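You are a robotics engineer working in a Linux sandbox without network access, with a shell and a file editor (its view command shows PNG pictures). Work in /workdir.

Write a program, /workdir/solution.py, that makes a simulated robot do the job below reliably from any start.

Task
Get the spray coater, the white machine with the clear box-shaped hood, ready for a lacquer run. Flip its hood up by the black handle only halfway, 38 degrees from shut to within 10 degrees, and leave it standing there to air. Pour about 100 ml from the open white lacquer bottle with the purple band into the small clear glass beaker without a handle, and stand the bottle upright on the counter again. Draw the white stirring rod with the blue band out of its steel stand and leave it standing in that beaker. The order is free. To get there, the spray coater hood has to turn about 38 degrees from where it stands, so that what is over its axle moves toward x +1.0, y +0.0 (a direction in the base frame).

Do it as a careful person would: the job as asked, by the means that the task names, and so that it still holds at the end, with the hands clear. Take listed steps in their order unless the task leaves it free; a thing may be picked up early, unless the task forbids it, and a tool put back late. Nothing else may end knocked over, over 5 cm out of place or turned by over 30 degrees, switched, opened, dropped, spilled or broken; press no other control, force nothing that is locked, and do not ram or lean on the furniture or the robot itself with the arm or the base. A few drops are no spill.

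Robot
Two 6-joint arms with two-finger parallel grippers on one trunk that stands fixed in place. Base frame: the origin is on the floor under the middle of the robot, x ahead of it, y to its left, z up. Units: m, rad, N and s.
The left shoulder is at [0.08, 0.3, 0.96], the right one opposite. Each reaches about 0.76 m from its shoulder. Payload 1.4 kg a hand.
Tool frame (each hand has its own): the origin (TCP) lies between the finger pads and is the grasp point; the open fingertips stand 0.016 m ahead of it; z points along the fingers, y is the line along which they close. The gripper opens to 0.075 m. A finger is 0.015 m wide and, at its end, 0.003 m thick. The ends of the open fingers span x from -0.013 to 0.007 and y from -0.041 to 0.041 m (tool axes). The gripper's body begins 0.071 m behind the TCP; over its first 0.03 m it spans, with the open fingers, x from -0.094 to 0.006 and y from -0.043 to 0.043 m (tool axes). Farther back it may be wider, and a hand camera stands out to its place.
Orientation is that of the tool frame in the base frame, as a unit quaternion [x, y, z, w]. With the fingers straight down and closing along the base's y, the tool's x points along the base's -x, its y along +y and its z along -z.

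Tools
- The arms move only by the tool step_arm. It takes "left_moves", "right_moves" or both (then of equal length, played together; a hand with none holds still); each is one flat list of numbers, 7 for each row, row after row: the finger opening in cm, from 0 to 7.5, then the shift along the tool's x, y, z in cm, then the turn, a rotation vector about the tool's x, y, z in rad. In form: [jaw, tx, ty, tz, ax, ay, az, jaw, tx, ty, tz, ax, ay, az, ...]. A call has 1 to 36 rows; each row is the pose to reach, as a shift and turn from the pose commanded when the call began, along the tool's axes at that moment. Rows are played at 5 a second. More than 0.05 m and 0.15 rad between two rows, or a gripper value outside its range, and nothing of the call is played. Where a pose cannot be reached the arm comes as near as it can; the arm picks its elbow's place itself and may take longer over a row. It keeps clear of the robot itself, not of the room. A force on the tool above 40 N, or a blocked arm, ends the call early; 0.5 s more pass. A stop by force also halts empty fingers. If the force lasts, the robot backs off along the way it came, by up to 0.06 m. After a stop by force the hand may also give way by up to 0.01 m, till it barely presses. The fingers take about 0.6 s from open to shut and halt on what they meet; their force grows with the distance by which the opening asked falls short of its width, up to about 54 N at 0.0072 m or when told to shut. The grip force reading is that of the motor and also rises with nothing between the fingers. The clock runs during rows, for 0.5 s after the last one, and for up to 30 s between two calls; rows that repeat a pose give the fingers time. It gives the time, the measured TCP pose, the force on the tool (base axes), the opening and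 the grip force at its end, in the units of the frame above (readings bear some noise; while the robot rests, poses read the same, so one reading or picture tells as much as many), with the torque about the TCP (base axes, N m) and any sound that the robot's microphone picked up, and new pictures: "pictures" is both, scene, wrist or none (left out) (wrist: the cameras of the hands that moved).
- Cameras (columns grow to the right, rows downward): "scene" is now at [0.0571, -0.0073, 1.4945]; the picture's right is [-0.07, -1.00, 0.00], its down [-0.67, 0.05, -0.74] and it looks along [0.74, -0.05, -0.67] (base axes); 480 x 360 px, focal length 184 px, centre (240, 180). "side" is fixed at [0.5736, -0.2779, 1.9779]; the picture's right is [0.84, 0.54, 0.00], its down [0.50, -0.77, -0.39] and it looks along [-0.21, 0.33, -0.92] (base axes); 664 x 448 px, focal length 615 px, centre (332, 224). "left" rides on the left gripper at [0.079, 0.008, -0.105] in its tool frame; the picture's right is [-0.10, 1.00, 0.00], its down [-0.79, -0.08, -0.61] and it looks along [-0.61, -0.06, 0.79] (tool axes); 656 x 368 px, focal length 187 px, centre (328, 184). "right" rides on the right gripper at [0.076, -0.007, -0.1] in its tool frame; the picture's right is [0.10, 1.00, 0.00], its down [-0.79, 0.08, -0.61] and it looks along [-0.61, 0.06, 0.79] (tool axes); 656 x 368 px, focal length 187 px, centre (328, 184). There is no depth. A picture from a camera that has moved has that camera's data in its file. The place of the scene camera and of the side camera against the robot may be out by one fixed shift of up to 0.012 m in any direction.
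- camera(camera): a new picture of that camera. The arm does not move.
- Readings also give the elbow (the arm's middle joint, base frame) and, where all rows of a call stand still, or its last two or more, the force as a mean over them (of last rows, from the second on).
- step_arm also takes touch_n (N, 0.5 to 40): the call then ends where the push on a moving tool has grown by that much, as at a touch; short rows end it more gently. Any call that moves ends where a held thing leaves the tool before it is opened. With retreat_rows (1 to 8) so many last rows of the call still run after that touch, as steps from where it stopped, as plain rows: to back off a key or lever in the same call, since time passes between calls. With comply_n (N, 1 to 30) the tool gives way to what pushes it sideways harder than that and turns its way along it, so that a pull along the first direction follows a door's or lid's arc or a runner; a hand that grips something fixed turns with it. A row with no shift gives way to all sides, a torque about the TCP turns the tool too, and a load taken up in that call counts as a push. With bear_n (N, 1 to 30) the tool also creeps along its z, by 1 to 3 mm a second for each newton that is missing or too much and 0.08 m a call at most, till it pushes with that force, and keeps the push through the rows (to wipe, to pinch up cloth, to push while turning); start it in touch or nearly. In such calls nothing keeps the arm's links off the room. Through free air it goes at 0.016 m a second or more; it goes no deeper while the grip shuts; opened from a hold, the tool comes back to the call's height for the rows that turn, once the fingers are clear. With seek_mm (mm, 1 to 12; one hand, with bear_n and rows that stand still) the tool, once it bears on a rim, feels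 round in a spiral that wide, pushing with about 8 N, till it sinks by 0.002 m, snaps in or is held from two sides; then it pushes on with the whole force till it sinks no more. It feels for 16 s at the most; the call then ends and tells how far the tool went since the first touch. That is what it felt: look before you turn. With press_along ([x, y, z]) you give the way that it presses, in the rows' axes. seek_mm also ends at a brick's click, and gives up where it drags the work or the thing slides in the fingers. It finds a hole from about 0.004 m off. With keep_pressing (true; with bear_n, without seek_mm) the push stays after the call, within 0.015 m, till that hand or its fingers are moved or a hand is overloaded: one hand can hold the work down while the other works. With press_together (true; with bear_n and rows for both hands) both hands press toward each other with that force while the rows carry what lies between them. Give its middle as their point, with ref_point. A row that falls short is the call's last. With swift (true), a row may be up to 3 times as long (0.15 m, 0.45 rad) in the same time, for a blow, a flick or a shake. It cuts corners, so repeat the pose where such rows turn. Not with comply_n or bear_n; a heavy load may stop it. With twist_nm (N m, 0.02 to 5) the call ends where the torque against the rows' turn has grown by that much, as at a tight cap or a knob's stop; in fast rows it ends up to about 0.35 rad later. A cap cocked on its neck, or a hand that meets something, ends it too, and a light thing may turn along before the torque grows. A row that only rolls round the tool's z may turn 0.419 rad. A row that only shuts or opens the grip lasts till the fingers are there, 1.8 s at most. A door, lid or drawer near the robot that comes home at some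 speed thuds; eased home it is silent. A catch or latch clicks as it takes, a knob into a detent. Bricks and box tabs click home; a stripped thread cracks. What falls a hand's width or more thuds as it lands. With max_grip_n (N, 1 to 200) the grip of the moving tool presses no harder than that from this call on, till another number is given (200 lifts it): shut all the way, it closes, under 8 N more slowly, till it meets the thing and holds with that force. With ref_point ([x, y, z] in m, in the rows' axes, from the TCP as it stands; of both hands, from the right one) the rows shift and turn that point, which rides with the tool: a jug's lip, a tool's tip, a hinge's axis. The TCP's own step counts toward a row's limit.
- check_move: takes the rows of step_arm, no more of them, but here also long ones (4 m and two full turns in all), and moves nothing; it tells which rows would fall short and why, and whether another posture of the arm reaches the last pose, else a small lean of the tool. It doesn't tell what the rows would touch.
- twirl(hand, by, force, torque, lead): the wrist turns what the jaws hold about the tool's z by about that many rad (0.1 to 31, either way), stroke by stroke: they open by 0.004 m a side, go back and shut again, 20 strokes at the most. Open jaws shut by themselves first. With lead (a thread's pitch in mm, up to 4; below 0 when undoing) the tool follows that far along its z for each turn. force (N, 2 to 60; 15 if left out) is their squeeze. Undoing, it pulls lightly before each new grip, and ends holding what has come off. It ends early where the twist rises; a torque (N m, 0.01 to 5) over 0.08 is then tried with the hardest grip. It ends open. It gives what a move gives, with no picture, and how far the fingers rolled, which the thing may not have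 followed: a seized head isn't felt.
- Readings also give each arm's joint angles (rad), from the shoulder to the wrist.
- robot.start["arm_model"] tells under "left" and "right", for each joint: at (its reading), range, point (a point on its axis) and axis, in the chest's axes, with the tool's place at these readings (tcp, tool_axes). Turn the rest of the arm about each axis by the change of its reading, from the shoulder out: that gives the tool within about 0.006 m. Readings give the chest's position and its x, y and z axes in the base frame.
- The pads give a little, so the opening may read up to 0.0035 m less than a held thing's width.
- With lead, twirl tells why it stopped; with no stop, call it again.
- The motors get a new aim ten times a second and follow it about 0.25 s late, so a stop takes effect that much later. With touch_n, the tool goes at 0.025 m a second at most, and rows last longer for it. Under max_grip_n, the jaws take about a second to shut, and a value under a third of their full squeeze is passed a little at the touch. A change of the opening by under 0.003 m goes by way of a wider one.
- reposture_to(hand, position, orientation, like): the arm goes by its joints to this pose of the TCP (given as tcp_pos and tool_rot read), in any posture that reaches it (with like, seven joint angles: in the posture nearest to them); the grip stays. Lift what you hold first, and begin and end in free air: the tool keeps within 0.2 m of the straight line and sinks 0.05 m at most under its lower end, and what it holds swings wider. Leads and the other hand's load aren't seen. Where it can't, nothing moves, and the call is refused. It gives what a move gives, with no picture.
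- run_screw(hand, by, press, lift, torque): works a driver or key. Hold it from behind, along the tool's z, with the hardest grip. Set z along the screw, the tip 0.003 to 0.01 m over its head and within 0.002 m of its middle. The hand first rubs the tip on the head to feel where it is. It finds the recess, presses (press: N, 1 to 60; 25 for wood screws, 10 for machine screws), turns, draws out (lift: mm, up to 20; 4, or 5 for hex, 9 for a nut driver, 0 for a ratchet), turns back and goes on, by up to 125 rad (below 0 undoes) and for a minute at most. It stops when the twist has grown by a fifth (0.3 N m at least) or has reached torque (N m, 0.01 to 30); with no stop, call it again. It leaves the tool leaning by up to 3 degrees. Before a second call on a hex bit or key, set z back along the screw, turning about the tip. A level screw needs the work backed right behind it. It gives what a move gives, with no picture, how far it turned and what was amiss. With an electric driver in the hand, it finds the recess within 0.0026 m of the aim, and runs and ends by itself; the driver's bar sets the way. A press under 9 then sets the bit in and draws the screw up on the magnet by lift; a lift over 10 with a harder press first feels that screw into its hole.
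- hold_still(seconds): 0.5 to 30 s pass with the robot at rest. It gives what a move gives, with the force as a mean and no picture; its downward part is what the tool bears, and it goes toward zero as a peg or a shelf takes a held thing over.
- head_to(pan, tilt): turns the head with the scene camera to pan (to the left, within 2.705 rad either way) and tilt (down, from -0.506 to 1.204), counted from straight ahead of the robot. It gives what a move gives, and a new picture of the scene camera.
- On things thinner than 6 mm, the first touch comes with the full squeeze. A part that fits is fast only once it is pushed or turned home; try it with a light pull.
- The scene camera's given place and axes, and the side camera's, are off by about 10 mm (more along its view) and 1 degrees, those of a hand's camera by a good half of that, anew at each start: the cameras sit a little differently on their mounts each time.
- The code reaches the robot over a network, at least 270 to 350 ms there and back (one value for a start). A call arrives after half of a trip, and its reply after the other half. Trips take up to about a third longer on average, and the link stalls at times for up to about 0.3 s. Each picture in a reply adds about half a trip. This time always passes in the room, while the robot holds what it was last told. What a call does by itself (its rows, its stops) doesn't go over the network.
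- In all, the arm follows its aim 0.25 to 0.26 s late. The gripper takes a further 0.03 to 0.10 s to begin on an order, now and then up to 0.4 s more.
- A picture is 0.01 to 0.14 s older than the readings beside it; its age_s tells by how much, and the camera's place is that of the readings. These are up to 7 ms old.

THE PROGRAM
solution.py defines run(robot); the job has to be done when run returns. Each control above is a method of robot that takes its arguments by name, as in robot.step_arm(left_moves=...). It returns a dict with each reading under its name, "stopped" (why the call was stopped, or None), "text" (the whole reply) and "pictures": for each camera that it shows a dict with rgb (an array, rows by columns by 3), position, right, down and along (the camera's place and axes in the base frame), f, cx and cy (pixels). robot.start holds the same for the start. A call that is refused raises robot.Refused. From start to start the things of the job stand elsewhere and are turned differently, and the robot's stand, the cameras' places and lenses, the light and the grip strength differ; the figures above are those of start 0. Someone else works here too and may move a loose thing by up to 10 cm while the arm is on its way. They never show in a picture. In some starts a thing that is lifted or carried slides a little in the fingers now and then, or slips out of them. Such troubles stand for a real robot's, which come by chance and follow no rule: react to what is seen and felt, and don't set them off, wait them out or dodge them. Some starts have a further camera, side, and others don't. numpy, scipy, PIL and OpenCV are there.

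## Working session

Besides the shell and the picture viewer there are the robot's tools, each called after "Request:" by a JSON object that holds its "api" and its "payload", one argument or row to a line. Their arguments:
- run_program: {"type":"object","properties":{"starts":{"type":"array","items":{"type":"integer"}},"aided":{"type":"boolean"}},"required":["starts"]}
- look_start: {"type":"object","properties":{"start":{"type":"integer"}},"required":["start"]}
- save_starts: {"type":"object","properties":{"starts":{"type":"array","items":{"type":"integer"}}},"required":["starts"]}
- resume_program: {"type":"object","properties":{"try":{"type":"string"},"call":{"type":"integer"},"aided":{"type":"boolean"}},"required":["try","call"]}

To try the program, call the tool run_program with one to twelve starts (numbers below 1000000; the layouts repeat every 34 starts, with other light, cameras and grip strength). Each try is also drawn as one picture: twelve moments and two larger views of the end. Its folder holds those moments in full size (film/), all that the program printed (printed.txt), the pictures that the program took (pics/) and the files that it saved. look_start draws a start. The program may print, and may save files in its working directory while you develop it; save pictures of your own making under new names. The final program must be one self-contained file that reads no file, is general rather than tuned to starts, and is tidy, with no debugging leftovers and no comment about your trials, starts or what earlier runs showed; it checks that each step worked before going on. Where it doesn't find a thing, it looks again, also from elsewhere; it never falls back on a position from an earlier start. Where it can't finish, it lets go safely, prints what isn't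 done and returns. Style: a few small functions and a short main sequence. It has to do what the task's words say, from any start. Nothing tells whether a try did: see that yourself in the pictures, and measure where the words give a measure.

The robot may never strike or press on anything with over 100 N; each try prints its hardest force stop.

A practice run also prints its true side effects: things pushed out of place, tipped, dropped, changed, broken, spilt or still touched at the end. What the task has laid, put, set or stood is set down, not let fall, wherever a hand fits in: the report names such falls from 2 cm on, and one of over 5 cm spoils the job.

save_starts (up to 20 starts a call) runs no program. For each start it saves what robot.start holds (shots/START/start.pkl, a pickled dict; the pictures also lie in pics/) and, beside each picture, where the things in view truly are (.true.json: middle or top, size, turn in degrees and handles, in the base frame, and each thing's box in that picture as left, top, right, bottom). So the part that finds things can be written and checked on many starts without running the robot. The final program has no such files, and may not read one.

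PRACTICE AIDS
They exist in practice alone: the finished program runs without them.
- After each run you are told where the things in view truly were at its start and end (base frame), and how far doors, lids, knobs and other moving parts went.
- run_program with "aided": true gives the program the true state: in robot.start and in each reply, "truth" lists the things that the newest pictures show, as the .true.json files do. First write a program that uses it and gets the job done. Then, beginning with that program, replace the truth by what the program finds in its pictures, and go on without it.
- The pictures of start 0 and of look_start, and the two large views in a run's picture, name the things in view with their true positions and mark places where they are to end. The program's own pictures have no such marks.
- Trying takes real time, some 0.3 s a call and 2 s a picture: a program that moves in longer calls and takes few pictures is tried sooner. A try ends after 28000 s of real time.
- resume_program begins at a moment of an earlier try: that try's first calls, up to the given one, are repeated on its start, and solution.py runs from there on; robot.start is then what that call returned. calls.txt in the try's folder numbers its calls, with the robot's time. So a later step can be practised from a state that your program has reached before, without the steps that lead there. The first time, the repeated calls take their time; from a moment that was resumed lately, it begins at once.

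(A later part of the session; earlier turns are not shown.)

View /tmp/a.png

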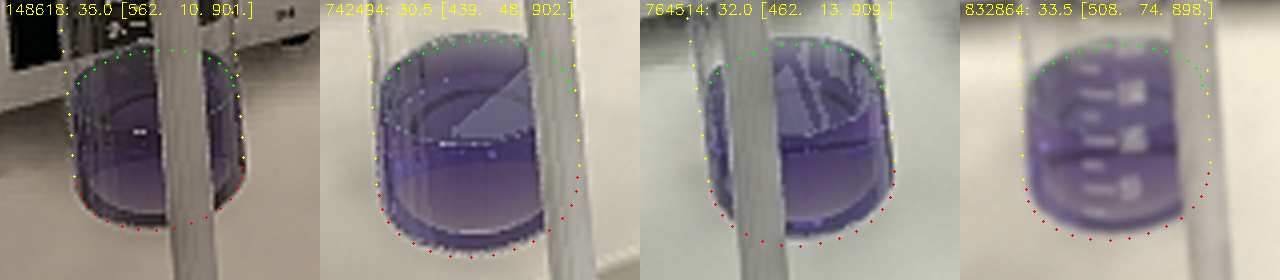

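View /tmp/b.png

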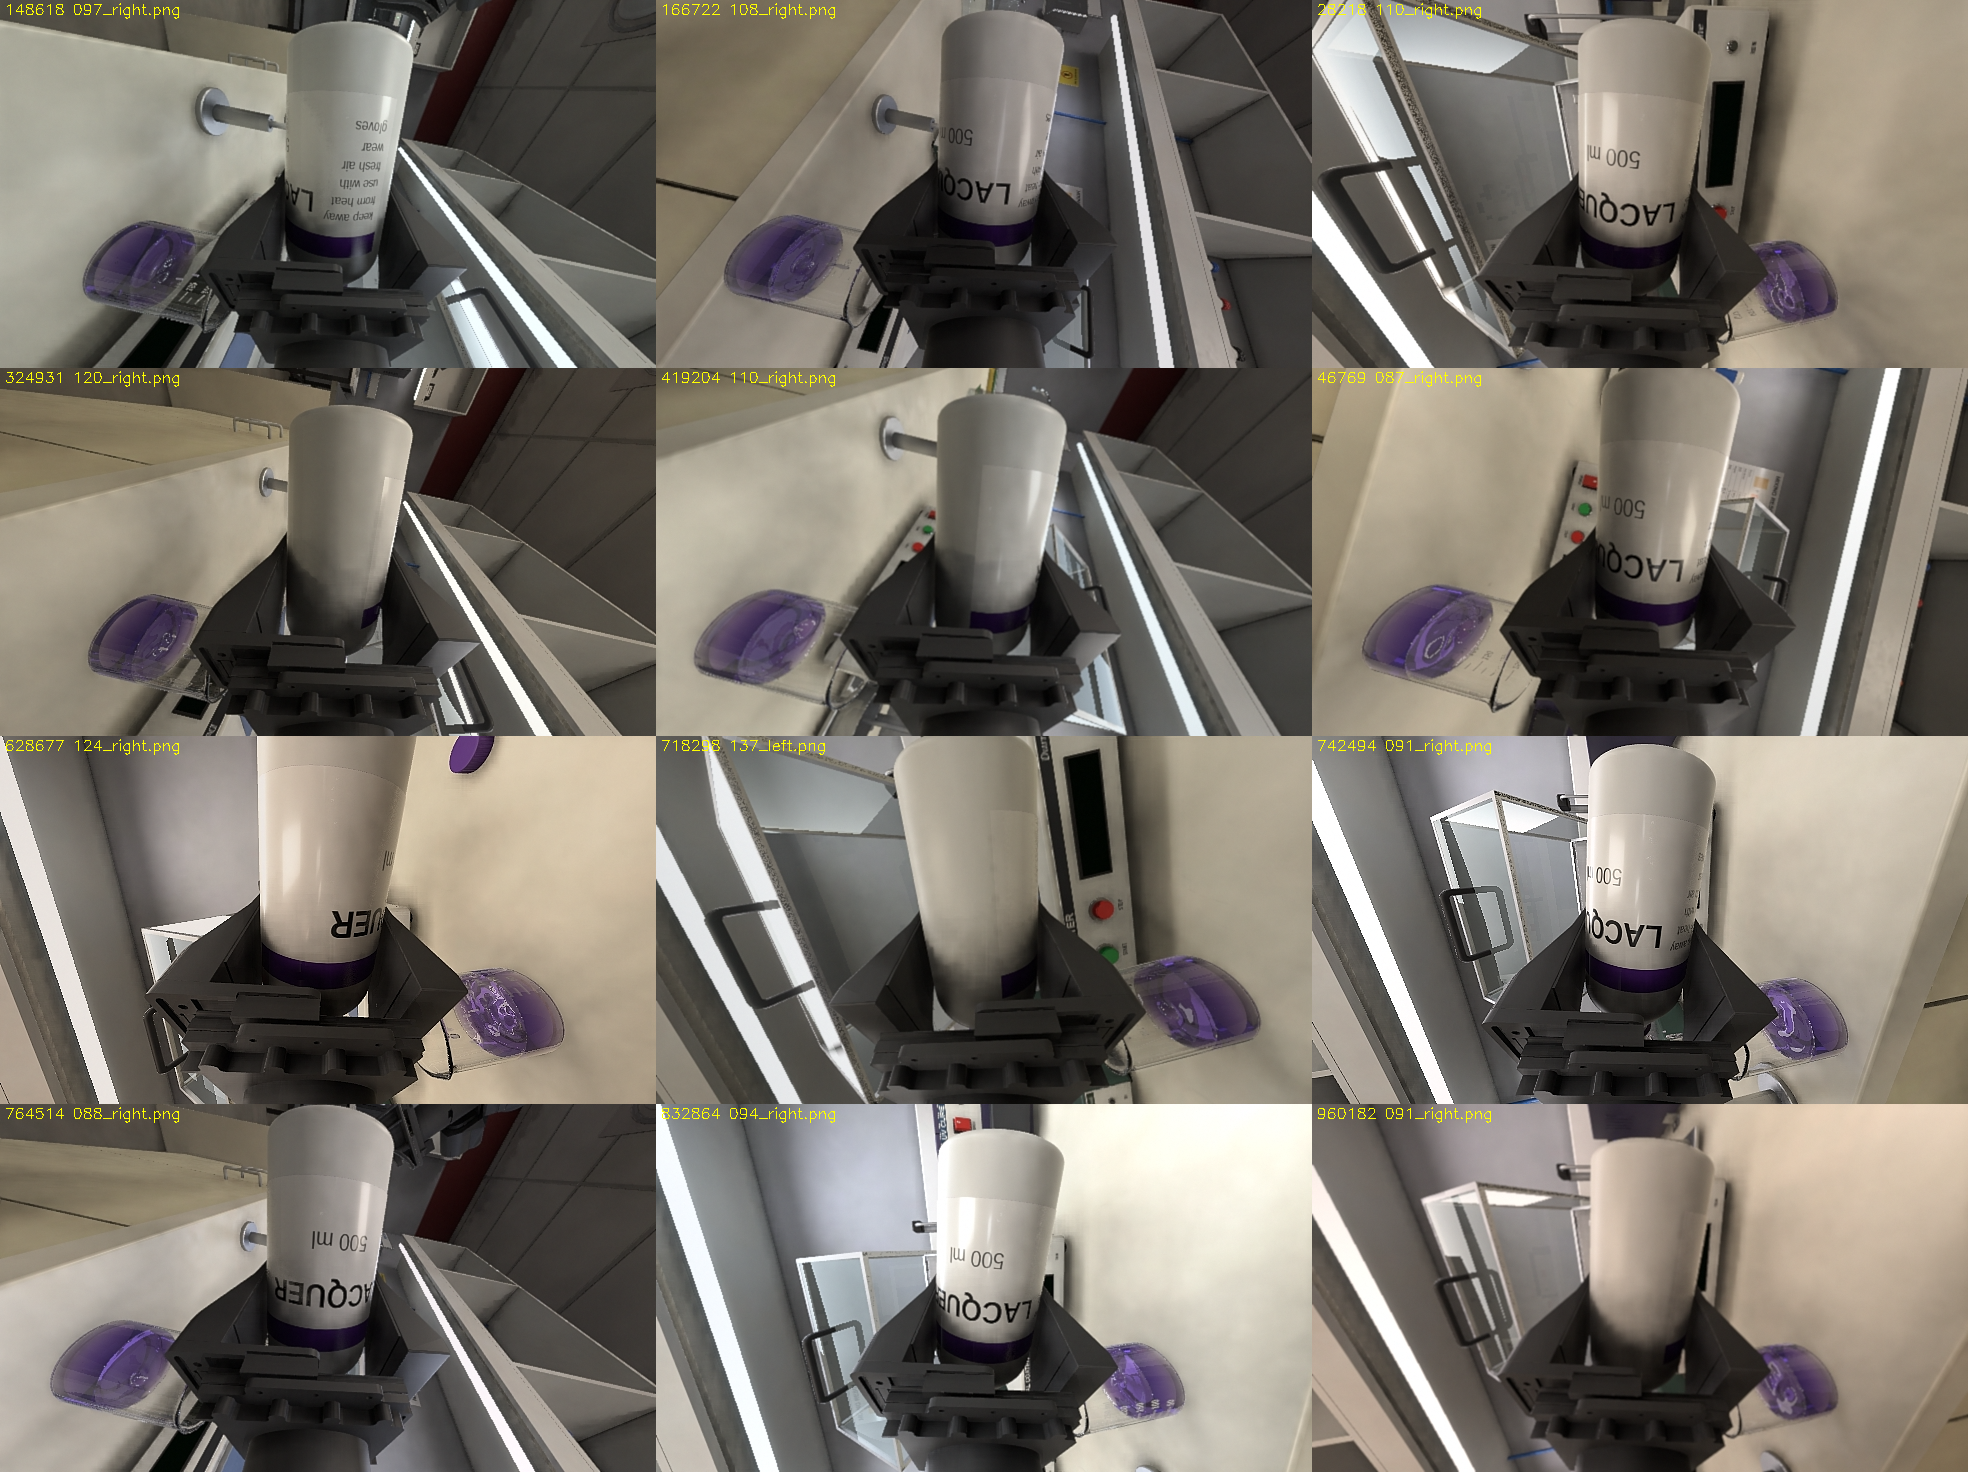

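Request:
{"api": "run_program", "payload": {
  "starts": [532829,467476,372919,964608,213341,284233,89353,112175,530056,101399,96676,474210]
}}

```text
start 532829: the program ran to its end; ended at 259 s after 130 calls; force stops 0; side effects: none; picture: runs/036_start532829/film.png
truly, at the start (base frame, m): spray coater hood middle [0.727, 0.07, 1.112], turned to -0.0 degrees (shut 0.0, open 75.0); lacquer bottle middle [0.466, -0.02, 0.994], turned -82.0 degrees; lab beaker middle [0.48, 0.184, 0.947], turned 38.0 degrees; wash counter top [0.5, -0.1, 0.9], turned -90.0 degrees; stirring rod middle [0.445, 0.281, 1.008], turned -180.0 degrees; stirring rod stand middle [0.445, 0.281, 0.937], turned -180.0 degrees; lid middle [0.52, -0.26, 0.908], turned -180.0 degrees; spray coater power switch middle [0.603, 0.202, 0.946], turned to -7.0 degrees (shut -7.0, open 7.0); potting mould middle [0.5, 0.589, 0.925], turned -90.0 degrees; wash cupboard second door middle [0.41, 0.365, 0.493], turned to 0.0 degrees (shut 0.0, open 95.0); ultraviolet curing box power switch middle [0.713, -0.311, 1.048], turned to -7.0 degrees (shut -7.0, open 7.0); wash cupboard third door middle [0.41, -0.125, 0.493], turned to 0.0 degrees (shut 0.0, open 95.0); circuit board middle [0.5, -0.7, 0.908], turned -180.0 degrees
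truly, at the end (base frame, m): spray coater hood middle [0.73, 0.07, 1.233], turned to 38.2 degrees (shut 0.0, open 75.0); lacquer bottle middle [0.464, -0.02, 0.994], turned -82.0 degrees; lab beaker middle [0.48, 0.184, 0.947], turned 38.0 degrees; wash counter top [0.5, -0.1, 0.9], turned -90.0 degrees; stirring rod middle [0.456, 0.183, 0.991], turned -138.0 degrees; stirring rod stand middle [0.444, 0.281, 0.937], turned 180.0 degrees; lid middle [0.52, -0.26, 0.908], turned -180.0 degrees; potting mould middle [0.5, 0.589, 0.925], turned -90.0 degrees; circuit board middle [0.5, -0.7, 0.908], turned -180.0 degrees; spray coater power switch middle [0.603, 0.202, 0.946], turned to -7.0 degrees (shut -7.0, open 7.0); vacuum chamber pump switch middle [0.633, 0.552, 0.943], turned to -7.0 degrees (shut -7.0, open 7.0)
truly, parts that move: spray coater hood turns from 0 (shut) to 75 (open) degrees: -0 at the start, -0 to 38.2 on the way, 38.2 at the end; spray coater power switch turns from -7 (shut) to 7 (open) degrees: -7 at the start, -7 to -7 on the way, -7 at the end; wash cupboard second door turns from 0 (shut) to 95 (open) degrees: 0 at the start, 0 to 0 on the way, 0 at the end; ultraviolet curing box power switch turns from -7 (shut) to 7 (open) degrees: -7 at the start, -7 to -7 on the way, -7 at the end; wash cupboard third door turns from 0 (shut) to 95 (open) degrees: 0 at the start, 0 to 0 on the way, 0 at the end; vacuum chamber pump switch turns from -7 (shut) to 7 (open) degrees: -7 at the start, -7 to -7 on the way, -7 at the end; vacuum chamber power switch turns from -7 (shut) to 7 (open) degrees: -7 at the start, -7 to -7 on the way, -7 at the end; spray coater nozzle slides from 0 (shut) to 140 (open) mm: 0 at the start, 0 to 0 on the way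, 0 at the end

start 467476: the program ran to its end; ended at 239 s after 109 calls; force stops 0; side effects: none; picture: runs/036_start467476/film.png
truly, at the start (base frame, m): spray coater hood middle [0.727, 0.02, 1.112], turned to -0.0 degrees (shut 0.0, open 75.0); lacquer bottle middle [0.521, -0.223, 0.994], turned -17.0 degrees; lab beaker middle [0.563, -0.032, 0.947], turned 162.0 degrees; wash counter top [0.5, -0.15, 0.9], turned -90.0 degrees; stirring rod middle [0.475, 0.162, 1.008], turned -180.0 degrees; lid middle [0.52, -0.31, 0.908], turned -180.0 degrees; stirring rod stand middle [0.475, 0.162, 0.937], turned -180.0 degrees; potting mould middle [0.53, 0.47, 0.925], turned -90.0 degrees; spray coater power switch middle [0.603, 0.152, 0.946], turned to -7.0 degrees (shut -7.0, open 7.0); spray coater start button middle [0.604, 0.104, 0.946], slid to -0.0 (shut 0.0, open 0.003); spray coater stop button middle [0.604, 0.054, 0.946], slid to -0.0 (shut 0.0, open 0.003); vacuum chamber pump switch middle [0.633, 0.502, 0.943], turned to -7.0 degrees (shut -7.0, open 7.0); wash cupboard second door middle [0.41, 0.315, 0.493], turned to 0.0 degrees (shut 0.0, open 95.0); vacuum chamber power switch middle [0.633, 0.546, 0.943], turned to -7.0 degrees (shut -7.0, open 7.0); measuring jug middle [0.53, 0.63, 0.972], turned -90.0 degrees; wash cupboard third door middle [0.41, -0.175, 0.493], turned to 0.0 degrees (shut 0.0, open 95.0)
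truly, at the end (base frame, m): spray coater hood middle [0.731, 0.02, 1.235], turned to 38.8 degrees (shut 0.0, open 75.0); lacquer bottle middle [0.518, -0.225, 0.994], turned -16.0 degrees; lab beaker middle [0.563, -0.032, 0.947], turned 162.0 degrees; wash counter top [0.5, -0.15, 0.9], turned -90.0 degrees; stirring rod middle [0.537, -0.023, 0.991], turned -152.0 degrees; potting mould middle [0.53, 0.47, 0.925], turned -90.0 degrees; lid middle [0.52, -0.31, 0.908], turned -180.0 degrees; stirring rod stand middle [0.475, 0.162, 0.937], turned -180.0 degrees; measuring jug middle [0.53, 0.63, 0.972], turned -90.0 degrees; vacuum chamber pump switch middle [0.633, 0.502, 0.943], turned to -7.0 degrees (shut -7.0, open 7.0); vacuum chamber power switch middle [0.633, 0.546, 0.943], turned to -7.0 degrees (shut -7.0, open 7.0)
truly, parts that move: spray coater hood turns from 0 (shut) to 75 (open) degrees: -0 at the start, -0 to 38.8 on the way, 38.8 at the end; spray coater power switch turns from -7 (shut) to 7 (open) degrees: -7 at the start, -7 to -7 on the way, -7 at the end; spray coater start button slides from 0 (shut) to 3 (open) mm: -0 at the start, -0 to -0 on the way, -0 at the end; spray coater stop button slides from 0 (shut) to 3 (open) mm: -0 at the start, -0 to -0 on the way, -0 at the end; vacuum chamber pump switch turns from -7 (shut) to 7 (open) degrees: -7 at the start, -7 to -7 on the way, -7 at the end; wash cupboard second door turns from 0 (shut) to 95 (open) degrees: 0 at the start, 0 to 0 on the way, 0 at the end; vacuum chamber power switch turns from -7 (shut) to 7 (open) degrees: -7 at the start, -7 to -7 on the way, -7 at the end; wash cupboard third door turns from 0 (shut) to 95 (open) degrees: 0 at the start, 0 to 0 on the way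, 0 at the end

start 372919: the program ran to its end; ended at 274 s after 151 calls; force stops 0; side effects: none; picture: runs/036_start372919/film.png
truly, at the start (base frame, m): spray coater hood middle [0.727, 0.02, 1.112], turned to -0.0 degrees (shut 0.0, open 75.0); lacquer bottle middle [0.555, -0.213, 0.994], turned 29.0 degrees; lab beaker middle [0.556, 0.167, 0.947], turned -180.0 degrees; wash counter top [0.5, -0.15, 0.9], turned -90.0 degrees; stirring rod middle [0.445, 0.228, 1.008], turned -180.0 degrees; stirring rod stand middle [0.445, 0.228, 0.937], turned -180.0 degrees; lid middle [0.52, -0.31, 0.908], turned -180.0 degrees; potting mould middle [0.5, 0.536, 0.925], turned -90.0 degrees; spray coater power switch middle [0.603, 0.152, 0.946], turned to -7.0 degrees (shut -7.0, open 7.0); spray coater start button middle [0.604, 0.104, 0.946], slid to -0.0 (shut 0.0, open 0.003); spray coater stop button middle [0.604, 0.054, 0.946], slid to -0.0 (shut 0.0, open 0.003); wash cupboard second door middle [0.41, 0.315, 0.493], turned to 0.0 degrees (shut 0.0, open 95.0); wash cupboard third door middle [0.41, -0.175, 0.493], turned to 0.0 degrees (shut 0.0, open 95.0); ultraviolet curing box power switch middle [0.713, -0.361, 1.048], turned to -7.0 degrees (shut -7.0, open 7.0)
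truly, at the end (base frame, m): spray coater hood middle [0.728, 0.02, 1.227], turned to 36.1 degrees (shut 0.0, open 75.0); lacquer bottle middle [0.551, -0.167, 0.994], turned 24.0 degrees; lab beaker middle [0.556, 0.167, 0.947], turned -180.0 degrees; wash counter top [0.5, -0.15, 0.9], turned -90.0 degrees; stirring rod middle [0.529, 0.167, 0.991], turned -166.0 degrees; stirring rod stand middle [0.445, 0.228, 0.937], turned 180.0 degrees; potting mould middle [0.5, 0.536, 0.925], turned -90.0 degrees; lid middle [0.52, -0.31, 0.908], turned -180.0 degrees; measuring jug middle [0.5, 0.695, 0.972], turned -90.0 degrees; vacuum chamber pump switch middle [0.633, 0.502, 0.943], turned to -7.0 degrees (shut -7.0, open 7.0); vacuum chamber power switch middle [0.633, 0.546, 0.943], turned to -7.0 degrees (shut -7.0, open 7.0)
truly, parts that move: spray coater hood turns from 0 (shut) to 75 (open) degrees: -0 at the start, -0 to 36.2 on the way, 36.1 at the end; spray coater power switch turns from -7 (shut) to 7 (open) degrees: -7 at the start, -7 to -7 on the way, -7 at the end; spray coater start button slides from 0 (shut) to 3 (open) mm: -0 at the start, -0 to -0 on the way, -0 at the end; spray coater stop button slides from 0 (shut) to 3 (open) mm: -0 at the start, -0 to -0 on the way, -0 at the end; wash cupboard second door turns from 0 (shut) to 95 (open) degrees: 0 at the start, 0 to 0 on the way, 0 at the end; wash cupboard third door turns from 0 (shut) to 95 (open) degrees: 0 at the start, 0 to 0 on the way, 0 at the end; ultraviolet curing box power switch turns from -7 (shut) to 7 (open) degrees: -7 at the start, -7 to -7 on the way, -7 at the end; spray coater nozzle slides from 0 (shut) to 140 (open) mm: 0 at the start, 0 to 0 on the way, 0 at the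 end

start 964608: the program ran to its end; ended at 241 s after 114 calls; force stops 0; side effects: none; picture: runs/036_start964608/film.png
truly, at the start (base frame, m): spray coater hood middle [0.727, 0.07, 1.112], turned to -0.0 degrees (shut 0.0, open 75.0); lacquer bottle middle [0.529, -0.111, 0.994], turned -36.0 degrees; lab beaker middle [0.522, 0.065, 0.947], turned 75.0 degrees; wash counter top [0.5, -0.1, 0.9], turned -90.0 degrees; stirring rod middle [0.445, 0.151, 1.008], turned -180.0 degrees; stirring rod stand middle [0.445, 0.151, 0.937], turned -180.0 degrees; lid middle [0.52, -0.26, 0.908], turned -180.0 degrees; potting mould middle [0.5, 0.459, 0.925], turned -90.0 degrees; spray coater power switch middle [0.603, 0.202, 0.946], turned to -7.0 degrees (shut -7.0, open 7.0); spray coater start button middle [0.604, 0.154, 0.946], slid to -0.0 (shut 0.0, open 0.003); spray coater stop button middle [0.604, 0.104, 0.946], slid to -0.0 (shut 0.0, open 0.003); measuring jug middle [0.5, 0.619, 0.972], turned -90.0 degrees; wash cupboard second door middle [0.41, 0.365, 0.493], turned to 0.0 degrees (shut 0.0, open 95.0); vacuum chamber pump switch middle [0.633, 0.552, 0.943], turned to -7.0 degrees (shut -7.0, open 7.0); ultraviolet curing box power switch middle [0.713, -0.311, 1.048], turned to -7.0 degrees (shut -7.0, open 7.0); wash cupboard third door middle [0.41, -0.125, 0.493], turned to 0.0 degrees (shut 0.0, open 95.0)
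truly, at the end (base frame, m): spray coater hood middle [0.729, 0.07, 1.23], turned to 37.3 degrees (shut 0.0, open 75.0); lacquer bottle middle [0.532, -0.111, 0.994], turned -42.0 degrees; lab beaker middle [0.522, 0.065, 0.947], turned 75.0 degrees; wash counter top [0.5, -0.1, 0.9], turned -90.0 degrees; stirring rod middle [0.498, 0.074, 0.991], turned -159.0 degrees; potting mould middle [0.5, 0.459, 0.925], turned -90.0 degrees; measuring jug middle [0.5, 0.619, 0.972], turned -90.0 degrees; stirring rod stand middle [0.445, 0.151, 0.937], turned -180.0 degrees; lid middle [0.52, -0.26, 0.908], turned -180.0 degrees; circuit board middle [0.5, -0.7, 0.908], turned -180.0 degrees; spray coater power switch middle [0.603, 0.202, 0.946], turned to -7.0 degrees (shut -7.0, open 7.0); vacuum chamber pump switch middle [0.633, 0.552, 0.943], turned to -7.0 degrees (shut -7.0, open 7.0); vacuum chamber power switch middle [0.633, 0.596, 0.943], turned to -7.0 degrees (shut -7.0, open 7.0); spray coater start button middle [0.604, 0.154, 0.946], slid to -0.0 (shut 0.0, open 0.003)
truly, parts that move: spray coater hood turns from 0 (shut) to 75 (open) degrees: -0 at the start, -0 to 37.4 on the way, 37.3 at the end; spray coater power switch turns from -7 (shut) to 7 (open) degrees: -7 at the start, -7 to -7 on the way, -7 at the end; spray coater start button slides from 0 (shut) to 3 (open) mm: -0 at the start, -0 to -0 on the way, -0 at the end; spray coater stop button slides from 0 (shut) to 3 (open) mm: -0 at the start, -0 to -0 on the way, -0 at the end; wash cupboard second door turns from 0 (shut) to 95 (open) degrees: 0 at the start, 0 to 0 on the way, 0 at the end; vacuum chamber pump switch turns from -7 (shut) to 7 (open) degrees: -7 at the start, -7 to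 -7 on the way, -7 at the end; ultraviolet curing box power switch turns from -7 (shut) to 7 (open) degrees: -7 at the start, -7 to -7 on the way, -7 at the end; wash cupboard third door turns from 0 (shut) to 95 (open) degrees: 0 at the start, 0 to 0 on the way, 0 at the end

start 213341: the program ran to its end; ended at 292 s after 163 calls; force stops 0; side effects: none; picture: runs/036_start213341/film.png
truly, at the start (base frame, m): spray coater hood middle [0.727, 0.12, 1.112], turned to -0.0 degrees (shut 0.0, open 75.0); lacquer bottle middle [0.576, -0.114, 0.994], turned -167.0 degrees; lab beaker middle [0.482, 0.105, 0.947], turned -51.0 degrees; wash counter top [0.5, -0.05, 0.9], turned -90.0 degrees; stirring rod middle [0.472, 0.262, 1.008], turned -180.0 degrees; stirring rod stand middle [0.472, 0.262, 0.937], turned -180.0 degrees; lid middle [0.52, -0.21, 0.908], turned -180.0 degrees; spray coater power switch middle [0.603, 0.252, 0.946], turned to -7.0 degrees (shut -7.0, open 7.0); spray coater start button middle [0.604, 0.204, 0.946], slid to -0.0 (shut 0.0, open 0.003); spray coater stop button middle [0.604, 0.154, 0.946], slid to -0.0 (shut 0.0, open 0.003); potting mould middle [0.527, 0.57, 0.925], turned -90.0 degrees; circuit board middle [0.5, -0.65, 0.908], turned -180.0 degrees; wash cupboard second door middle [0.41, 0.415, 0.493], turned to 0.0 degrees (shut 0.0, open 95.0); vacuum chamber pump switch middle [0.633, 0.602, 0.943], turned to -7.0 degrees (shut -7.0, open 7.0)
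truly, at the end (base frame, m): spray coater hood middle [0.727, 0.12, 1.225], turned to 35.6 degrees (shut 0.0, open 75.0); lacquer bottle middle [0.58, -0.115, 0.994], turned -159.0 degrees; lab beaker middle [0.482, 0.105, 0.947], turned -51.0 degrees; wash counter top [0.5, -0.05, 0.9], turned -90.0 degrees; stirring rod middle [0.458, 0.102, 0.992], turned -175.0 degrees; stirring rod stand middle [0.472, 0.261, 0.937], turned 180.0 degrees; potting mould middle [0.527, 0.57, 0.925], turned -90.0 degrees; lid middle [0.52, -0.21, 0.908], turned -180.0 degrees; circuit board middle [0.5, -0.65, 0.908], turned -180.0 degrees; spray coater power switch middle [0.603, 0.252, 0.946], turned to -7.0 degrees (shut -7.0, open 7.0); spray coater start button middle [0.604, 0.204, 0.946], slid to -0.0 (shut 0.0, open 0.003)
truly, parts that move: spray coater hood turns from 0 (shut) to 75 (open) degrees: -0 at the start, -0 to 35.7 on the way, 35.6 at the end; spray coater power switch turns from -7 (shut) to 7 (open) degrees: -7 at the start, -7 to -7 on the way, -7 at the end; spray coater start button slides from 0 (shut) to 3 (open) mm: -0 at the start, -0 to -0 on the way, -0 at the end; spray coater stop button slides from 0 (shut) to 3 (open) mm: -0 at the start, -0 to -0 on the way, -0 at the end; wash cupboard second door turns from 0 (shut) to 95 (open) degrees: 0 at the start, 0 to 0 on the way, 0 at the end; vacuum chamber pump switch turns from -7 (shut) to 7 (open) degrees: -7 at the start, -7 to -7 on the way, -7 at the end; spray coater nozzle slides from 0 (shut) to 140 (open) mm: 0 at the start, 0 to 0 on the way, 0 at the end; spray coater dip tube slides from 0 (shut) to 210 (open) mm: 210 at the start, 210 to 210 on the way, 210 at the end

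start 284233: the program ran to its end; ended at 294 s after 166 calls; force stops 0; side effects: spilled 11 ml or g; something was spilt; picture: runs/036_start284233/film.png
truly, at the start (base frame, m): spray coater hood middle [0.777, 0.12, 1.112], turned to -0.0 degrees (shut 0.0, open 75.0); lacquer bottle middle [0.602, -0.128, 0.994], turned 117.0 degrees; lab beaker middle [0.56, 0.039, 0.947], turned 42.0 degrees; wash counter top [0.55, -0.05, 0.9], turned -90.0 degrees; stirring rod middle [0.495, 0.329, 1.008], turned -180.0 degrees; lid middle [0.57, -0.21, 0.908], turned -180.0 degrees; stirring rod stand middle [0.495, 0.329, 0.937], turned -180.0 degrees; spray coater power switch middle [0.653, 0.252, 0.946], turned to -7.0 degrees (shut -7.0, open 7.0); spray coater start button middle [0.654, 0.204, 0.946], slid to -0.0 (shut 0.0, open 0.003); spray coater stop button middle [0.654, 0.154, 0.946], slid to -0.0 (shut 0.0, open 0.003); circuit board middle [0.55, -0.65, 0.908], turned -180.0 degrees; ultraviolet curing box power switch middle [0.763, -0.261, 1.048], turned to -7.0 degrees (shut -7.0, open 7.0); ultraviolet curing box stop button middle [0.764, -0.356, 1.048], slid to -0.0 (shut 0.0, open 0.003); ultraviolet curing box drawer middle [0.799, -0.37, 0.951], slid to 0.0 (shut 0.0, open 0.16); potting mould middle [0.55, 0.637, 0.925], turned -90.0 degrees; wash cupboard second door middle [0.46, 0.415, 0.493], turned to 0.0 degrees (shut 0.0, open 95.0)
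truly, at the end (base frame, m): spray coater hood middle [0.78, 0.12, 1.233], turned to 38.2 degrees (shut 0.0, open 75.0); lacquer bottle middle [0.603, -0.129, 0.994], turned 129.0 degrees; lab beaker middle [0.56, 0.039, 0.947], turned 41.0 degrees; wash counter top [0.55, -0.05, 0.9], turned -90.0 degrees; stirring rod middle [0.54, 0.053, 0.992], turned 151.0 degrees; stirring rod stand middle [0.495, 0.329, 0.937], turned -180.0 degrees; potting mould middle [0.55, 0.637, 0.925], turned -90.0 degrees; lid middle [0.57, -0.21, 0.908], turned -180.0 degrees; circuit board middle [0.55, -0.65, 0.908], turned -180.0 degrees; spray coater power switch middle [0.653, 0.252, 0.946], turned to -7.0 degrees (shut -7.0, open 7.0)
truly, parts that move: spray coater hood turns from 0 (shut) to 75 (open) degrees: -0 at the start, -0 to 38.2 on the way, 38.2 at the end; spray coater power switch turns from -7 (shut) to 7 (open) degrees: -7 at the start, -7 to -7 on the way, -7 at the end; spray coater start button slides from 0 (shut) to 3 (open) mm: -0 at the start, -0 to -0 on the way, -0 at the end; spray coater stop button slides from 0 (shut) to 3 (open) mm: -0 at the start, -0 to -0 on the way, -0 at the end; ultraviolet curing box power switch turns from -7 (shut) to 7 (open) degrees: -7 at the start, -7 to -7 on the way, -7 at the end; ultraviolet curing box stop button slides from 0 (shut) to 3 (open) mm: -0 at the start, -0 to -0 on the way, -0 at the end; ultraviolet curing box drawer slides from 0 (shut) to 160 (open) mm: 0 at the start, 0 to 0 on the way, 0 at the end; wash cupboard second door turns from 0 (shut) to 95 (open) degrees: 0 at the start, 0 to 0 on the way, 0 at the end

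start 89353: the program ran to its end; ended at 237 s after 115 calls; force stops 0; side effects: none; picture: runs/036_start89353/film.png
truly, at the start (base frame, m): spray coater hood middle [0.727, 0.07, 1.112], turned to -0.0 degrees (shut 0.0, open 75.0); lacquer bottle middle [0.473, -0.14, 0.994], turned 142.0 degrees; lab beaker middle [0.444, -0.017, 0.947], turned -127.0 degrees; wash counter top [0.5, -0.1, 0.9], turned -90.0 degrees; stirring rod middle [0.445, 0.181, 1.008], turned -180.0 degrees; stirring rod stand middle [0.445, 0.181, 0.937], turned -180.0 degrees; lid middle [0.52, -0.26, 0.908], turned -180.0 degrees; potting mould middle [0.5, 0.489, 0.925], turned -90.0 degrees; spray coater power switch middle [0.603, 0.202, 0.946], turned to -7.0 degrees (shut -7.0, open 7.0); spray coater stop button middle [0.604, 0.104, 0.946], slid to -0.0 (shut 0.0, open 0.003); wash cupboard second door middle [0.41, 0.365, 0.493], turned to 0.0 degrees (shut 0.0, open 95.0); measuring jug middle [0.5, 0.649, 0.972], turned -90.0 degrees; vacuum chamber pump switch middle [0.633, 0.552, 0.943], turned to -7.0 degrees (shut -7.0, open 7.0); wash cupboard third door middle [0.41, -0.125, 0.493], turned to 0.0 degrees (shut 0.0, open 95.0); vacuum chamber power switch middle [0.633, 0.596, 0.943], turned to -7.0 degrees (shut -7.0, open 7.0); circuit board middle [0.5, -0.7, 0.908], turned -180.0 degrees
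truly, at the end (base frame, m): spray coater hood middle [0.728, 0.07, 1.228], turned to 36.7 degrees (shut 0.0, open 75.0); lacquer bottle middle [0.472, -0.141, 0.994], turned 142.0 degrees; lab beaker middle [0.444, -0.017, 0.947], turned -127.0 degrees; wash counter top [0.5, -0.1, 0.9], turned -90.0 degrees; stirring rod middle [0.419, -0.012, 0.992], turned 176.0 degrees; potting mould middle [0.5, 0.489, 0.925], turned -90.0 degrees; stirring rod stand middle [0.445, 0.181, 0.937], turned 180.0 degrees; lid middle [0.52, -0.26, 0.908], turned -180.0 degrees; measuring jug middle [0.5, 0.649, 0.972], turned -90.0 degrees; circuit board middle [0.5, -0.7, 0.908], turned -180.0 degrees; spray coater power switch middle [0.603, 0.202, 0.946], turned to -7.0 degrees (shut -7.0, open 7.0); vacuum chamber pump switch middle [0.633, 0.552, 0.943], turned to -7.0 degrees (shut -7.0, open 7.0)
truly, parts that move: spray coater hood turns from 0 (shut) to 75 (open) degrees: -0 at the start, -0 to 36.7 on the way, 36.7 at the end; spray coater power switch turns from -7 (shut) to 7 (open) degrees: -7 at the start, -7 to -7 on the way, -7 at the end; spray coater stop button slides from 0 (shut) to 3 (open) mm: -0 at the start, -0 to -0 on the way, -0 at the end; wash cupboard second door turns from 0 (shut) to 95 (open) degrees: 0 at the start, 0 to 0 on the way, 0 at the end; vacuum chamber pump switch turns from -7 (shut) to 7 (open) degrees: -7 at the start, -7 to -7 on the way, -7 at the end; wash cupboard third door turns from 0 (shut) to 95 (open) degrees: 0 at the start, 0 to 0 on the way, 0 at the end; vacuum chamber power switch turns from -7 (shut) to 7 (open) degrees: -7 at the start, -7 to -7 on the way, -7 at the end; spray coater nozzle slides from 0 (shut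) to 140 (open) mm: 0 at the start, 0 to 0 on the way, 0 at the end

start 112175: the program ran to its end; ended at 244 s after 126 calls; force stops 0; side effects: none; picture: runs/036_start112175/film.png
truly, at the start (base frame, m): spray coater hood middle [0.727, 0.07, 1.112], turned to -0.0 degrees (shut 0.0, open 75.0); lacquer bottle middle [0.469, -0.056, 0.994], turned 163.0 degrees; lab beaker middle [0.539, 0.078, 0.947], turned 173.0 degrees; wash counter top [0.5, -0.1, 0.9], turned -90.0 degrees; stirring rod middle [0.445, 0.24, 1.008], turned -180.0 degrees; stirring rod stand middle [0.445, 0.24, 0.937], turned -180.0 degrees; lid middle [0.52, -0.26, 0.908], turned -180.0 degrees; spray coater power switch middle [0.603, 0.202, 0.946], turned to -7.0 degrees (shut -7.0, open 7.0); potting mould middle [0.5, 0.548, 0.925], turned -90.0 degrees; wash cupboard second door middle [0.41, 0.365, 0.493], turned to 0.0 degrees (shut 0.0, open 95.0); vacuum chamber pump switch middle [0.633, 0.552, 0.943], turned to -7.0 degrees (shut -7.0, open 7.0); ultraviolet curing box power switch middle [0.713, -0.311, 1.048], turned to -7.0 degrees (shut -7.0, open 7.0); wash cupboard third door middle [0.41, -0.125, 0.493], turned to 0.0 degrees (shut 0.0, open 95.0); vacuum chamber power switch middle [0.633, 0.596, 0.943], turned to -7.0 degrees (shut -7.0, open 7.0); circuit board middle [0.5, -0.7, 0.908], turned -180.0 degrees
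truly, at the end (base frame, m): spray coater hood middle [0.729, 0.07, 1.232], turned to 37.8 degrees (shut 0.0, open 75.0); lacquer bottle middle [0.468, -0.055, 0.994], turned 164.0 degrees; lab beaker middle [0.539, 0.078, 0.947], turned 173.0 degrees; wash counter top [0.5, -0.1, 0.9], turned -90.0 degrees; stirring rod middle [0.512, 0.082, 0.991], turned 178.0 degrees; stirring rod stand middle [0.445, 0.241, 0.937], turned -180.0 degrees; lid middle [0.52, -0.26, 0.908], turned -180.0 degrees; potting mould middle [0.5, 0.548, 0.925], turned -90.0 degrees; circuit board middle [0.5, -0.7, 0.908], turned -180.0 degrees; spray coater power switch middle [0.603, 0.202, 0.946], turned to -7.0 degrees (shut -7.0, open 7.0); measuring jug middle [0.5, 0.707, 0.972], turned -90.0 degrees
truly, parts that move: spray coater hood turns from 0 (shut) to 75 (open) degrees: -0 at the start, -0 to 38.1 on the way, 37.8 at the end; spray coater power switch turns from -7 (shut) to 7 (open) degrees: -7 at the start, -7 to -7 on the way, -7 at the end; wash cupboard second door turns from 0 (shut) to 95 (open) degrees: 0 at the start, 0 to 0 on the way, 0 at the end; vacuum chamber pump switch turns from -7 (shut) to 7 (open) degrees: -7 at the start, -7 to -7 on the way, -7 at the end; ultraviolet curing box power switch turns from -7 (shut) to 7 (open) degrees: -7 at the start, -7 to -7 on the way, -7 at the end; wash cupboard third door turns from 0 (shut) to 95 (open) degrees: 0 at the start, 0 to 0 on the way, 0 at the end; vacuum chamber power switch turns from -7 (shut) to 7 (open) degrees: -7 at the start, -7 to -7 on the way, -7 at the end; spray coater nozzle slides from 0 (shut) to 140 (open) mm: 0 at the start, 0 to 0 on the way, 0 at the end

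start 530056: the program ran to its end; ended at 243 s after 113 calls; force stops 0; side effects: none; picture: runs/036_start530056/film.png
truly, at the start (base frame, m): spray coater hood middle [0.727, -0.03, 1.112], turned to -0.0 degrees (shut 0.0, open 75.0); lacquer bottle middle [0.554, -0.168, 0.994], turned -39.0 degrees; lab beaker middle [0.561, -0.026, 0.947], turned 147.0 degrees; wash counter top [0.5, -0.2, 0.9], turned -90.0 degrees; stirring rod middle [0.474, 0.112, 1.008], turned -180.0 degrees; lid middle [0.52, -0.36, 0.908], turned -180.0 degrees; stirring rod stand middle [0.474, 0.112, 0.937], turned -180.0 degrees; potting mould middle [0.529, 0.42, 0.925], turned -90.0 degrees; spray coater power switch middle [0.603, 0.102, 0.946], turned to -7.0 degrees (shut -7.0, open 7.0); vacuum chamber pump switch middle [0.633, 0.452, 0.943], turned to -7.0 degrees (shut -7.0, open 7.0); measuring jug middle [0.529, 0.58, 0.972], turned -90.0 degrees; vacuum chamber power switch middle [0.633, 0.496, 0.943], turned to -7.0 degrees (shut -7.0, open 7.0); spray coater start button middle [0.604, 0.054, 0.946], slid to -0.0 (shut 0.0, open 0.003); wash cupboard second door middle [0.41, 0.265, 0.493], turned to 0.0 degrees (shut 0.0, open 95.0); wash cupboard third door middle [0.41, -0.225, 0.493], turned to 0.0 degrees (shut 0.0, open 95.0); spray coater stop button middle [0.604, 0.004, 0.946], slid to -0.0 (shut 0.0, open 0.003)
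truly, at the end (base frame, m): spray coater hood middle [0.729, -0.03, 1.231], turned to 37.5 degrees (shut 0.0, open 75.0); lacquer bottle middle [0.519, -0.169, 0.994], turned -40.0 degrees; lab beaker middle [0.561, -0.026, 0.947], turned 147.0 degrees; wash counter top [0.5, -0.2, 0.9], turned -90.0 degrees; stirring rod middle [0.536, -0.019, 0.992], turned -155.0 degrees; potting mould middle [0.529, 0.42, 0.925], turned -90.0 degrees; lid middle [0.52, -0.36, 0.908], turned -180.0 degrees; measuring jug middle [0.529, 0.58, 0.972], turned -90.0 degrees; vacuum chamber pump switch middle [0.633, 0.452, 0.943], turned to -7.0 degrees (shut -7.0, open 7.0); vacuum chamber power switch middle [0.633, 0.496, 0.943], turned to -7.0 degrees (shut -7.0, open 7.0); stirring rod stand middle [0.474, 0.112, 0.937], turned 180.0 degrees
truly, parts that move: spray coater hood turns from 0 (shut) to 75 (open) degrees: -0 at the start, -0 to 37.5 on the way, 37.5 at the end; spray coater power switch turns from -7 (shut) to 7 (open) degrees: -7 at the start, -7 to -7 on the way, -7 at the end; vacuum chamber pump switch turns from -7 (shut) to 7 (open) degrees: -7 at the start, -7 to -7 on the way, -7 at the end; vacuum chamber power switch turns from -7 (shut) to 7 (open) degrees: -7 at the start, -7 to -7 on the way, -7 at the end; spray coater start button slides from 0 (shut) to 3 (open) mm: -0 at the start, -0 to -0 on the way, -0 at the end; wash cupboard second door turns from 0 (shut) to 95 (open) degrees: 0 at the start, 0 to 0 on the way, 0 at the end; wash cupboard third door turns from 0 (shut) to 95 (open) degrees: 0 at the start, 0 to 0 on the way, 0 at the end; spray coater stop button slides from 0 (shut) to 3 (open) mm: -0 at the start, -0 to -0 on the way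, -0 at the end

start 101399: the program ran to its end; ended at 240 s after 109 calls; force stops 0; side effects: none; picture: runs/036_start101399/film.png
truly, at the start (base frame, m): spray coater hood middle [0.727, 0.07, 1.112], turned to -0.0 degrees (shut 0.0, open 75.0); lacquer bottle middle [0.509, -0.116, 0.994], turned 154.0 degrees; lab beaker middle [0.532, -0.006, 0.947], turned 93.0 degrees; wash counter top [0.5, -0.1, 0.9], turned -90.0 degrees; stirring rod middle [0.445, 0.16, 1.008], turned -180.0 degrees; stirring rod stand middle [0.445, 0.16, 0.937], turned -180.0 degrees; lid middle [0.52, -0.26, 0.908], turned -180.0 degrees; potting mould middle [0.5, 0.468, 0.925], turned -90.0 degrees; spray coater power switch middle [0.603, 0.202, 0.946], turned to -7.0 degrees (shut -7.0, open 7.0); spray coater start button middle [0.604, 0.154, 0.946], slid to -0.0 (shut 0.0, open 0.003); measuring jug middle [0.5, 0.627, 0.972], turned -90.0 degrees; wash cupboard second door middle [0.41, 0.365, 0.493], turned to 0.0 degrees (shut 0.0, open 95.0); vacuum chamber pump switch middle [0.633, 0.552, 0.943], turned to -7.0 degrees (shut -7.0, open 7.0); ultraviolet curing box power switch middle [0.713, -0.311, 1.048], turned to -7.0 degrees (shut -7.0, open 7.0); wash cupboard third door middle [0.41, -0.125, 0.493], turned to 0.0 degrees (shut 0.0, open 95.0); vacuum chamber power switch middle [0.633, 0.596, 0.943], turned to -7.0 degrees (shut -7.0, open 7.0)
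truly, at the end (base frame, m): spray coater hood middle [0.727, 0.07, 1.225], turned to 35.6 degrees (shut 0.0, open 75.0); lacquer bottle middle [0.51, -0.118, 0.994], turned 154.0 degrees; lab beaker middle [0.532, -0.006, 0.947], turned 93.0 degrees; wash counter top [0.5, -0.1, 0.9], turned -90.0 degrees; stirring rod middle [0.51, 0.007, 0.991], turned 158.0 degrees; potting mould middle [0.5, 0.468, 0.925], turned -90.0 degrees; lid middle [0.52, -0.26, 0.908], turned -180.0 degrees; stirring rod stand middle [0.445, 0.16, 0.937], turned 180.0 degrees; measuring jug middle [0.5, 0.627, 0.972], turned -90.0 degrees; circuit board middle [0.5, -0.7, 0.908], turned -180.0 degrees; spray coater power switch middle [0.603, 0.202, 0.946], turned to -7.0 degrees (shut -7.0, open 7.0); vacuum chamber pump switch middle [0.633, 0.552, 0.943], turned to -7.0 degrees (shut -7.0, open 7.0)
truly, parts that move: spray coater hood turns from 0 (shut) to 75 (open) degrees: -0 at the start, -0 to 35.7 on the way, 35.6 at the end; spray coater power switch turns from -7 (shut) to 7 (open) degrees: -7 at the start, -7 to -7 on the way, -7 at the end; spray coater start button slides from 0 (shut) to 3 (open) mm: -0 at the start, -0 to -0 on the way, -0 at the end; wash cupboard second door turns from 0 (shut) to 95 (open) degrees: 0 at the start, 0 to 0 on the way, 0 at the end; vacuum chamber pump switch turns from -7 (shut) to 7 (open) degrees: -7 at the start, -7 to -7 on the way, -7 at the end; ultraviolet curing box power switch turns from -7 (shut) to 7 (open) degrees: -7 at the start, -7 to -7 on the way, -7 at the end; wash cupboard third door turns from 0 (shut) to 95 (open) degrees: 0 at the start, 0 to 0 on the way, 0 at the end; vacuum chamber power switch turns from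 -7 (shut) to 7 (open) degrees: -7 at the start, -7 to -7 on the way, -7 at the end

start 96676: the program ran to its end; ended at 289 s after 167 calls; force stops 0; side effects: none; picture: runs/036_start96676/film.png
truly, at the start (base frame, m): spray coater hood middle [0.727, 0.02, 1.112], turned to -0.0 degrees (shut 0.0, open 75.0); lacquer bottle middle [0.478, -0.16, 0.994], turned 118.0 degrees; lab beaker middle [0.561, 0.133, 0.947], turned 159.0 degrees; wash counter top [0.5, -0.15, 0.9], turned -90.0 degrees; stirring rod middle [0.445, 0.205, 1.008], turned -180.0 degrees; stirring rod stand middle [0.445, 0.205, 0.937], turned -180.0 degrees; lid middle [0.52, -0.31, 0.908], turned -180.0 degrees; potting mould middle [0.5, 0.513, 0.925], turned -90.0 degrees; spray coater power switch middle [0.603, 0.152, 0.946], turned to -7.0 degrees (shut -7.0, open 7.0); spray coater start button middle [0.604, 0.104, 0.946], slid to -0.0 (shut 0.0, open 0.003); spray coater stop button middle [0.604, 0.054, 0.946], slid to -0.0 (shut 0.0, open 0.003); vacuum chamber pump switch middle [0.633, 0.502, 0.943], turned to -7.0 degrees (shut -7.0, open 7.0); wash cupboard second door middle [0.41, 0.315, 0.493], turned to 0.0 degrees (shut 0.0, open 95.0); vacuum chamber power switch middle [0.633, 0.546, 0.943], turned to -7.0 degrees (shut -7.0, open 7.0); wash cupboard third door middle [0.41, -0.175, 0.493], turned to 0.0 degrees (shut 0.0, open 95.0); measuring jug middle [0.5, 0.673, 0.972], turned -90.0 degrees
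truly, at the end (base frame, m): spray coater hood middle [0.73, 0.02, 1.232], turned to 38.1 degrees (shut 0.0, open 75.0); lacquer bottle middle [0.475, -0.159, 0.994], turned 113.0 degrees; lab beaker middle [0.561, 0.133, 0.947], turned 159.0 degrees; stirring rod middle [0.534, 0.13, 0.991], turned -170.0 degrees; potting mould middle [0.5, 0.513, 0.925], turned -90.0 degrees; stirring rod stand middle [0.445, 0.205, 0.937], turned -180.0 degrees; lid middle [0.52, -0.31, 0.908], turned -180.0 degrees; measuring jug middle [0.5, 0.673, 0.972], turned -90.0 degrees; vacuum chamber pump switch middle [0.633, 0.502, 0.943], turned to -7.0 degrees (shut -7.0, open 7.0); vacuum chamber power switch middle [0.633, 0.546, 0.943], turned to -7.0 degrees (shut -7.0, open 7.0)
truly, parts that move: spray coater hood turns from 0 (shut) to 75 (open) degrees: -0 at the start, -0 to 38.1 on the way, 38.1 at the end; spray coater power switch turns from -7 (shut) to 7 (open) degrees: -7 at the start, -7 to -7 on the way, -7 at the end; spray coater start button slides from 0 (shut) to 3 (open) mm: -0 at the start, -0 to -0 on the way, -0 at the end; spray coater stop button slides from 0 (shut) to 3 (open) mm: -0 at the start, -0 to -0 on the way, -0 at the end; vacuum chamber pump switch turns from -7 (shut) to 7 (open) degrees: -7 at the start, -7 to -7 on the way, -7 at the end; wash cupboard second door turns from 0 (shut) to 95 (open) degrees: 0 at the start, 0 to 0 on the way, 0 at the end; vacuum chamber power switch turns from -7 (shut) to 7 (open) degrees: -7 at the start, -7 to -7 on the way, -7 at the end; wash cupboard third door turns from 0 (shut) to 95 (open) degrees: 0 at the start, 0 to 0 on the way, 0 at the end

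start 474210: the program ran to its end; ended at 253 s after 122 calls; force stops 0; side effects: none; picture: runs/036_start474210/film.png
truly, at the start (base frame, m): spray coater hood middle [0.727, 0.07, 1.112], turned to -0.0 degrees (shut 0.0, open 75.0); lacquer bottle middle [0.526, -0.145, 0.994], turned 60.0 degrees; lab beaker middle [0.507, -0.016, 0.947], turned 24.0 degrees; wash counter top [0.5, -0.1, 0.9], turned -90.0 degrees; stirring rod middle [0.445, 0.167, 1.008], turned -180.0 degrees; stirring rod stand middle [0.445, 0.167, 0.937], turned -180.0 degrees; lid middle [0.52, -0.26, 0.908], turned -180.0 degrees; potting mould middle [0.5, 0.475, 0.925], turned -90.0 degrees; spray coater power switch middle [0.603, 0.202, 0.946], turned to -7.0 degrees (shut -7.0, open 7.0); spray coater start button middle [0.604, 0.154, 0.946], slid to -0.0 (shut 0.0, open 0.003); spray coater stop button middle [0.604, 0.104, 0.946], slid to -0.0 (shut 0.0, open 0.003); measuring jug middle [0.5, 0.635, 0.972], turned -90.0 degrees; wash cupboard second door middle [0.41, 0.365, 0.493], turned to 0.0 degrees (shut 0.0, open 95.0); vacuum chamber pump switch middle [0.633, 0.552, 0.943], turned to -7.0 degrees (shut -7.0, open 7.0); ultraviolet curing box power switch middle [0.713, -0.311, 1.048], turned to -7.0 degrees (shut -7.0, open 7.0); wash cupboard third door middle [0.41, -0.125, 0.493], turned to 0.0 degrees (shut 0.0, open 95.0)
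truly, at the end (base frame, m): spray coater hood middle [0.727, 0.07, 1.225], turned to 35.6 degrees (shut 0.0, open 75.0); lacquer bottle middle [0.522, -0.145, 0.994], turned 68.0 degrees; lab beaker middle [0.507, -0.016, 0.947], turned 24.0 degrees; wash counter top [0.5, -0.1, 0.9], turned -90.0 degrees; stirring rod middle [0.489, 0.0, 0.991], turned 179.0 degrees; potting mould middle [0.5, 0.475, 0.925], turned -90.0 degrees; stirring rod stand middle [0.445, 0.167, 0.937], turned -180.0 degrees; lid middle [0.52, -0.26, 0.908], turned -180.0 degrees; measuring jug middle [0.5, 0.635, 0.972], turned -90.0 degrees; spray coater power switch middle [0.603, 0.202, 0.946], turned to -7.0 degrees (shut -7.0, open 7.0); circuit board middle [0.5, -0.7, 0.908], turned -180.0 degrees; vacuum chamber pump switch middle [0.633, 0.552, 0.943], turned to -7.0 degrees (shut -7.0, open 7.0)
truly, parts that move: spray coater hood turns from 0 (shut) to 75 (open) degrees: -0 at the start, -0 to 35.7 on the way, 35.6 at the end; spray coater power switch turns from -7 (shut) to 7 (open) degrees: -7 at the start, -7 to -7 on the way, -7 at the end; spray coater start button slides from 0 (shut) to 3 (open) mm: -0 at the start, -0 to -0 on the way, -0 at the end; spray coater stop button slides from 0 (shut) to 3 (open) mm: -0 at the start, -0 to -0 on the way, -0 at the end; wash cupboard second door turns from 0 (shut) to 95 (open) degrees: 0 at the start, 0 to 0 on the way, 0 at the end; vacuum chamber pump switch turns from -7 (shut) to 7 (open) degrees: -7 at the start, -7 to -7 on the way, -7 at the end; ultraviolet curing box power switch turns from -7 (shut) to 7 (open) degrees: -7 at the start, -7 to -7 on the way, -7 at the end; wash cupboard third door turns from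 0 (shut) to 95 (open) degrees: 0 at the start, 0 to 0 on the way, 0 at the end
```

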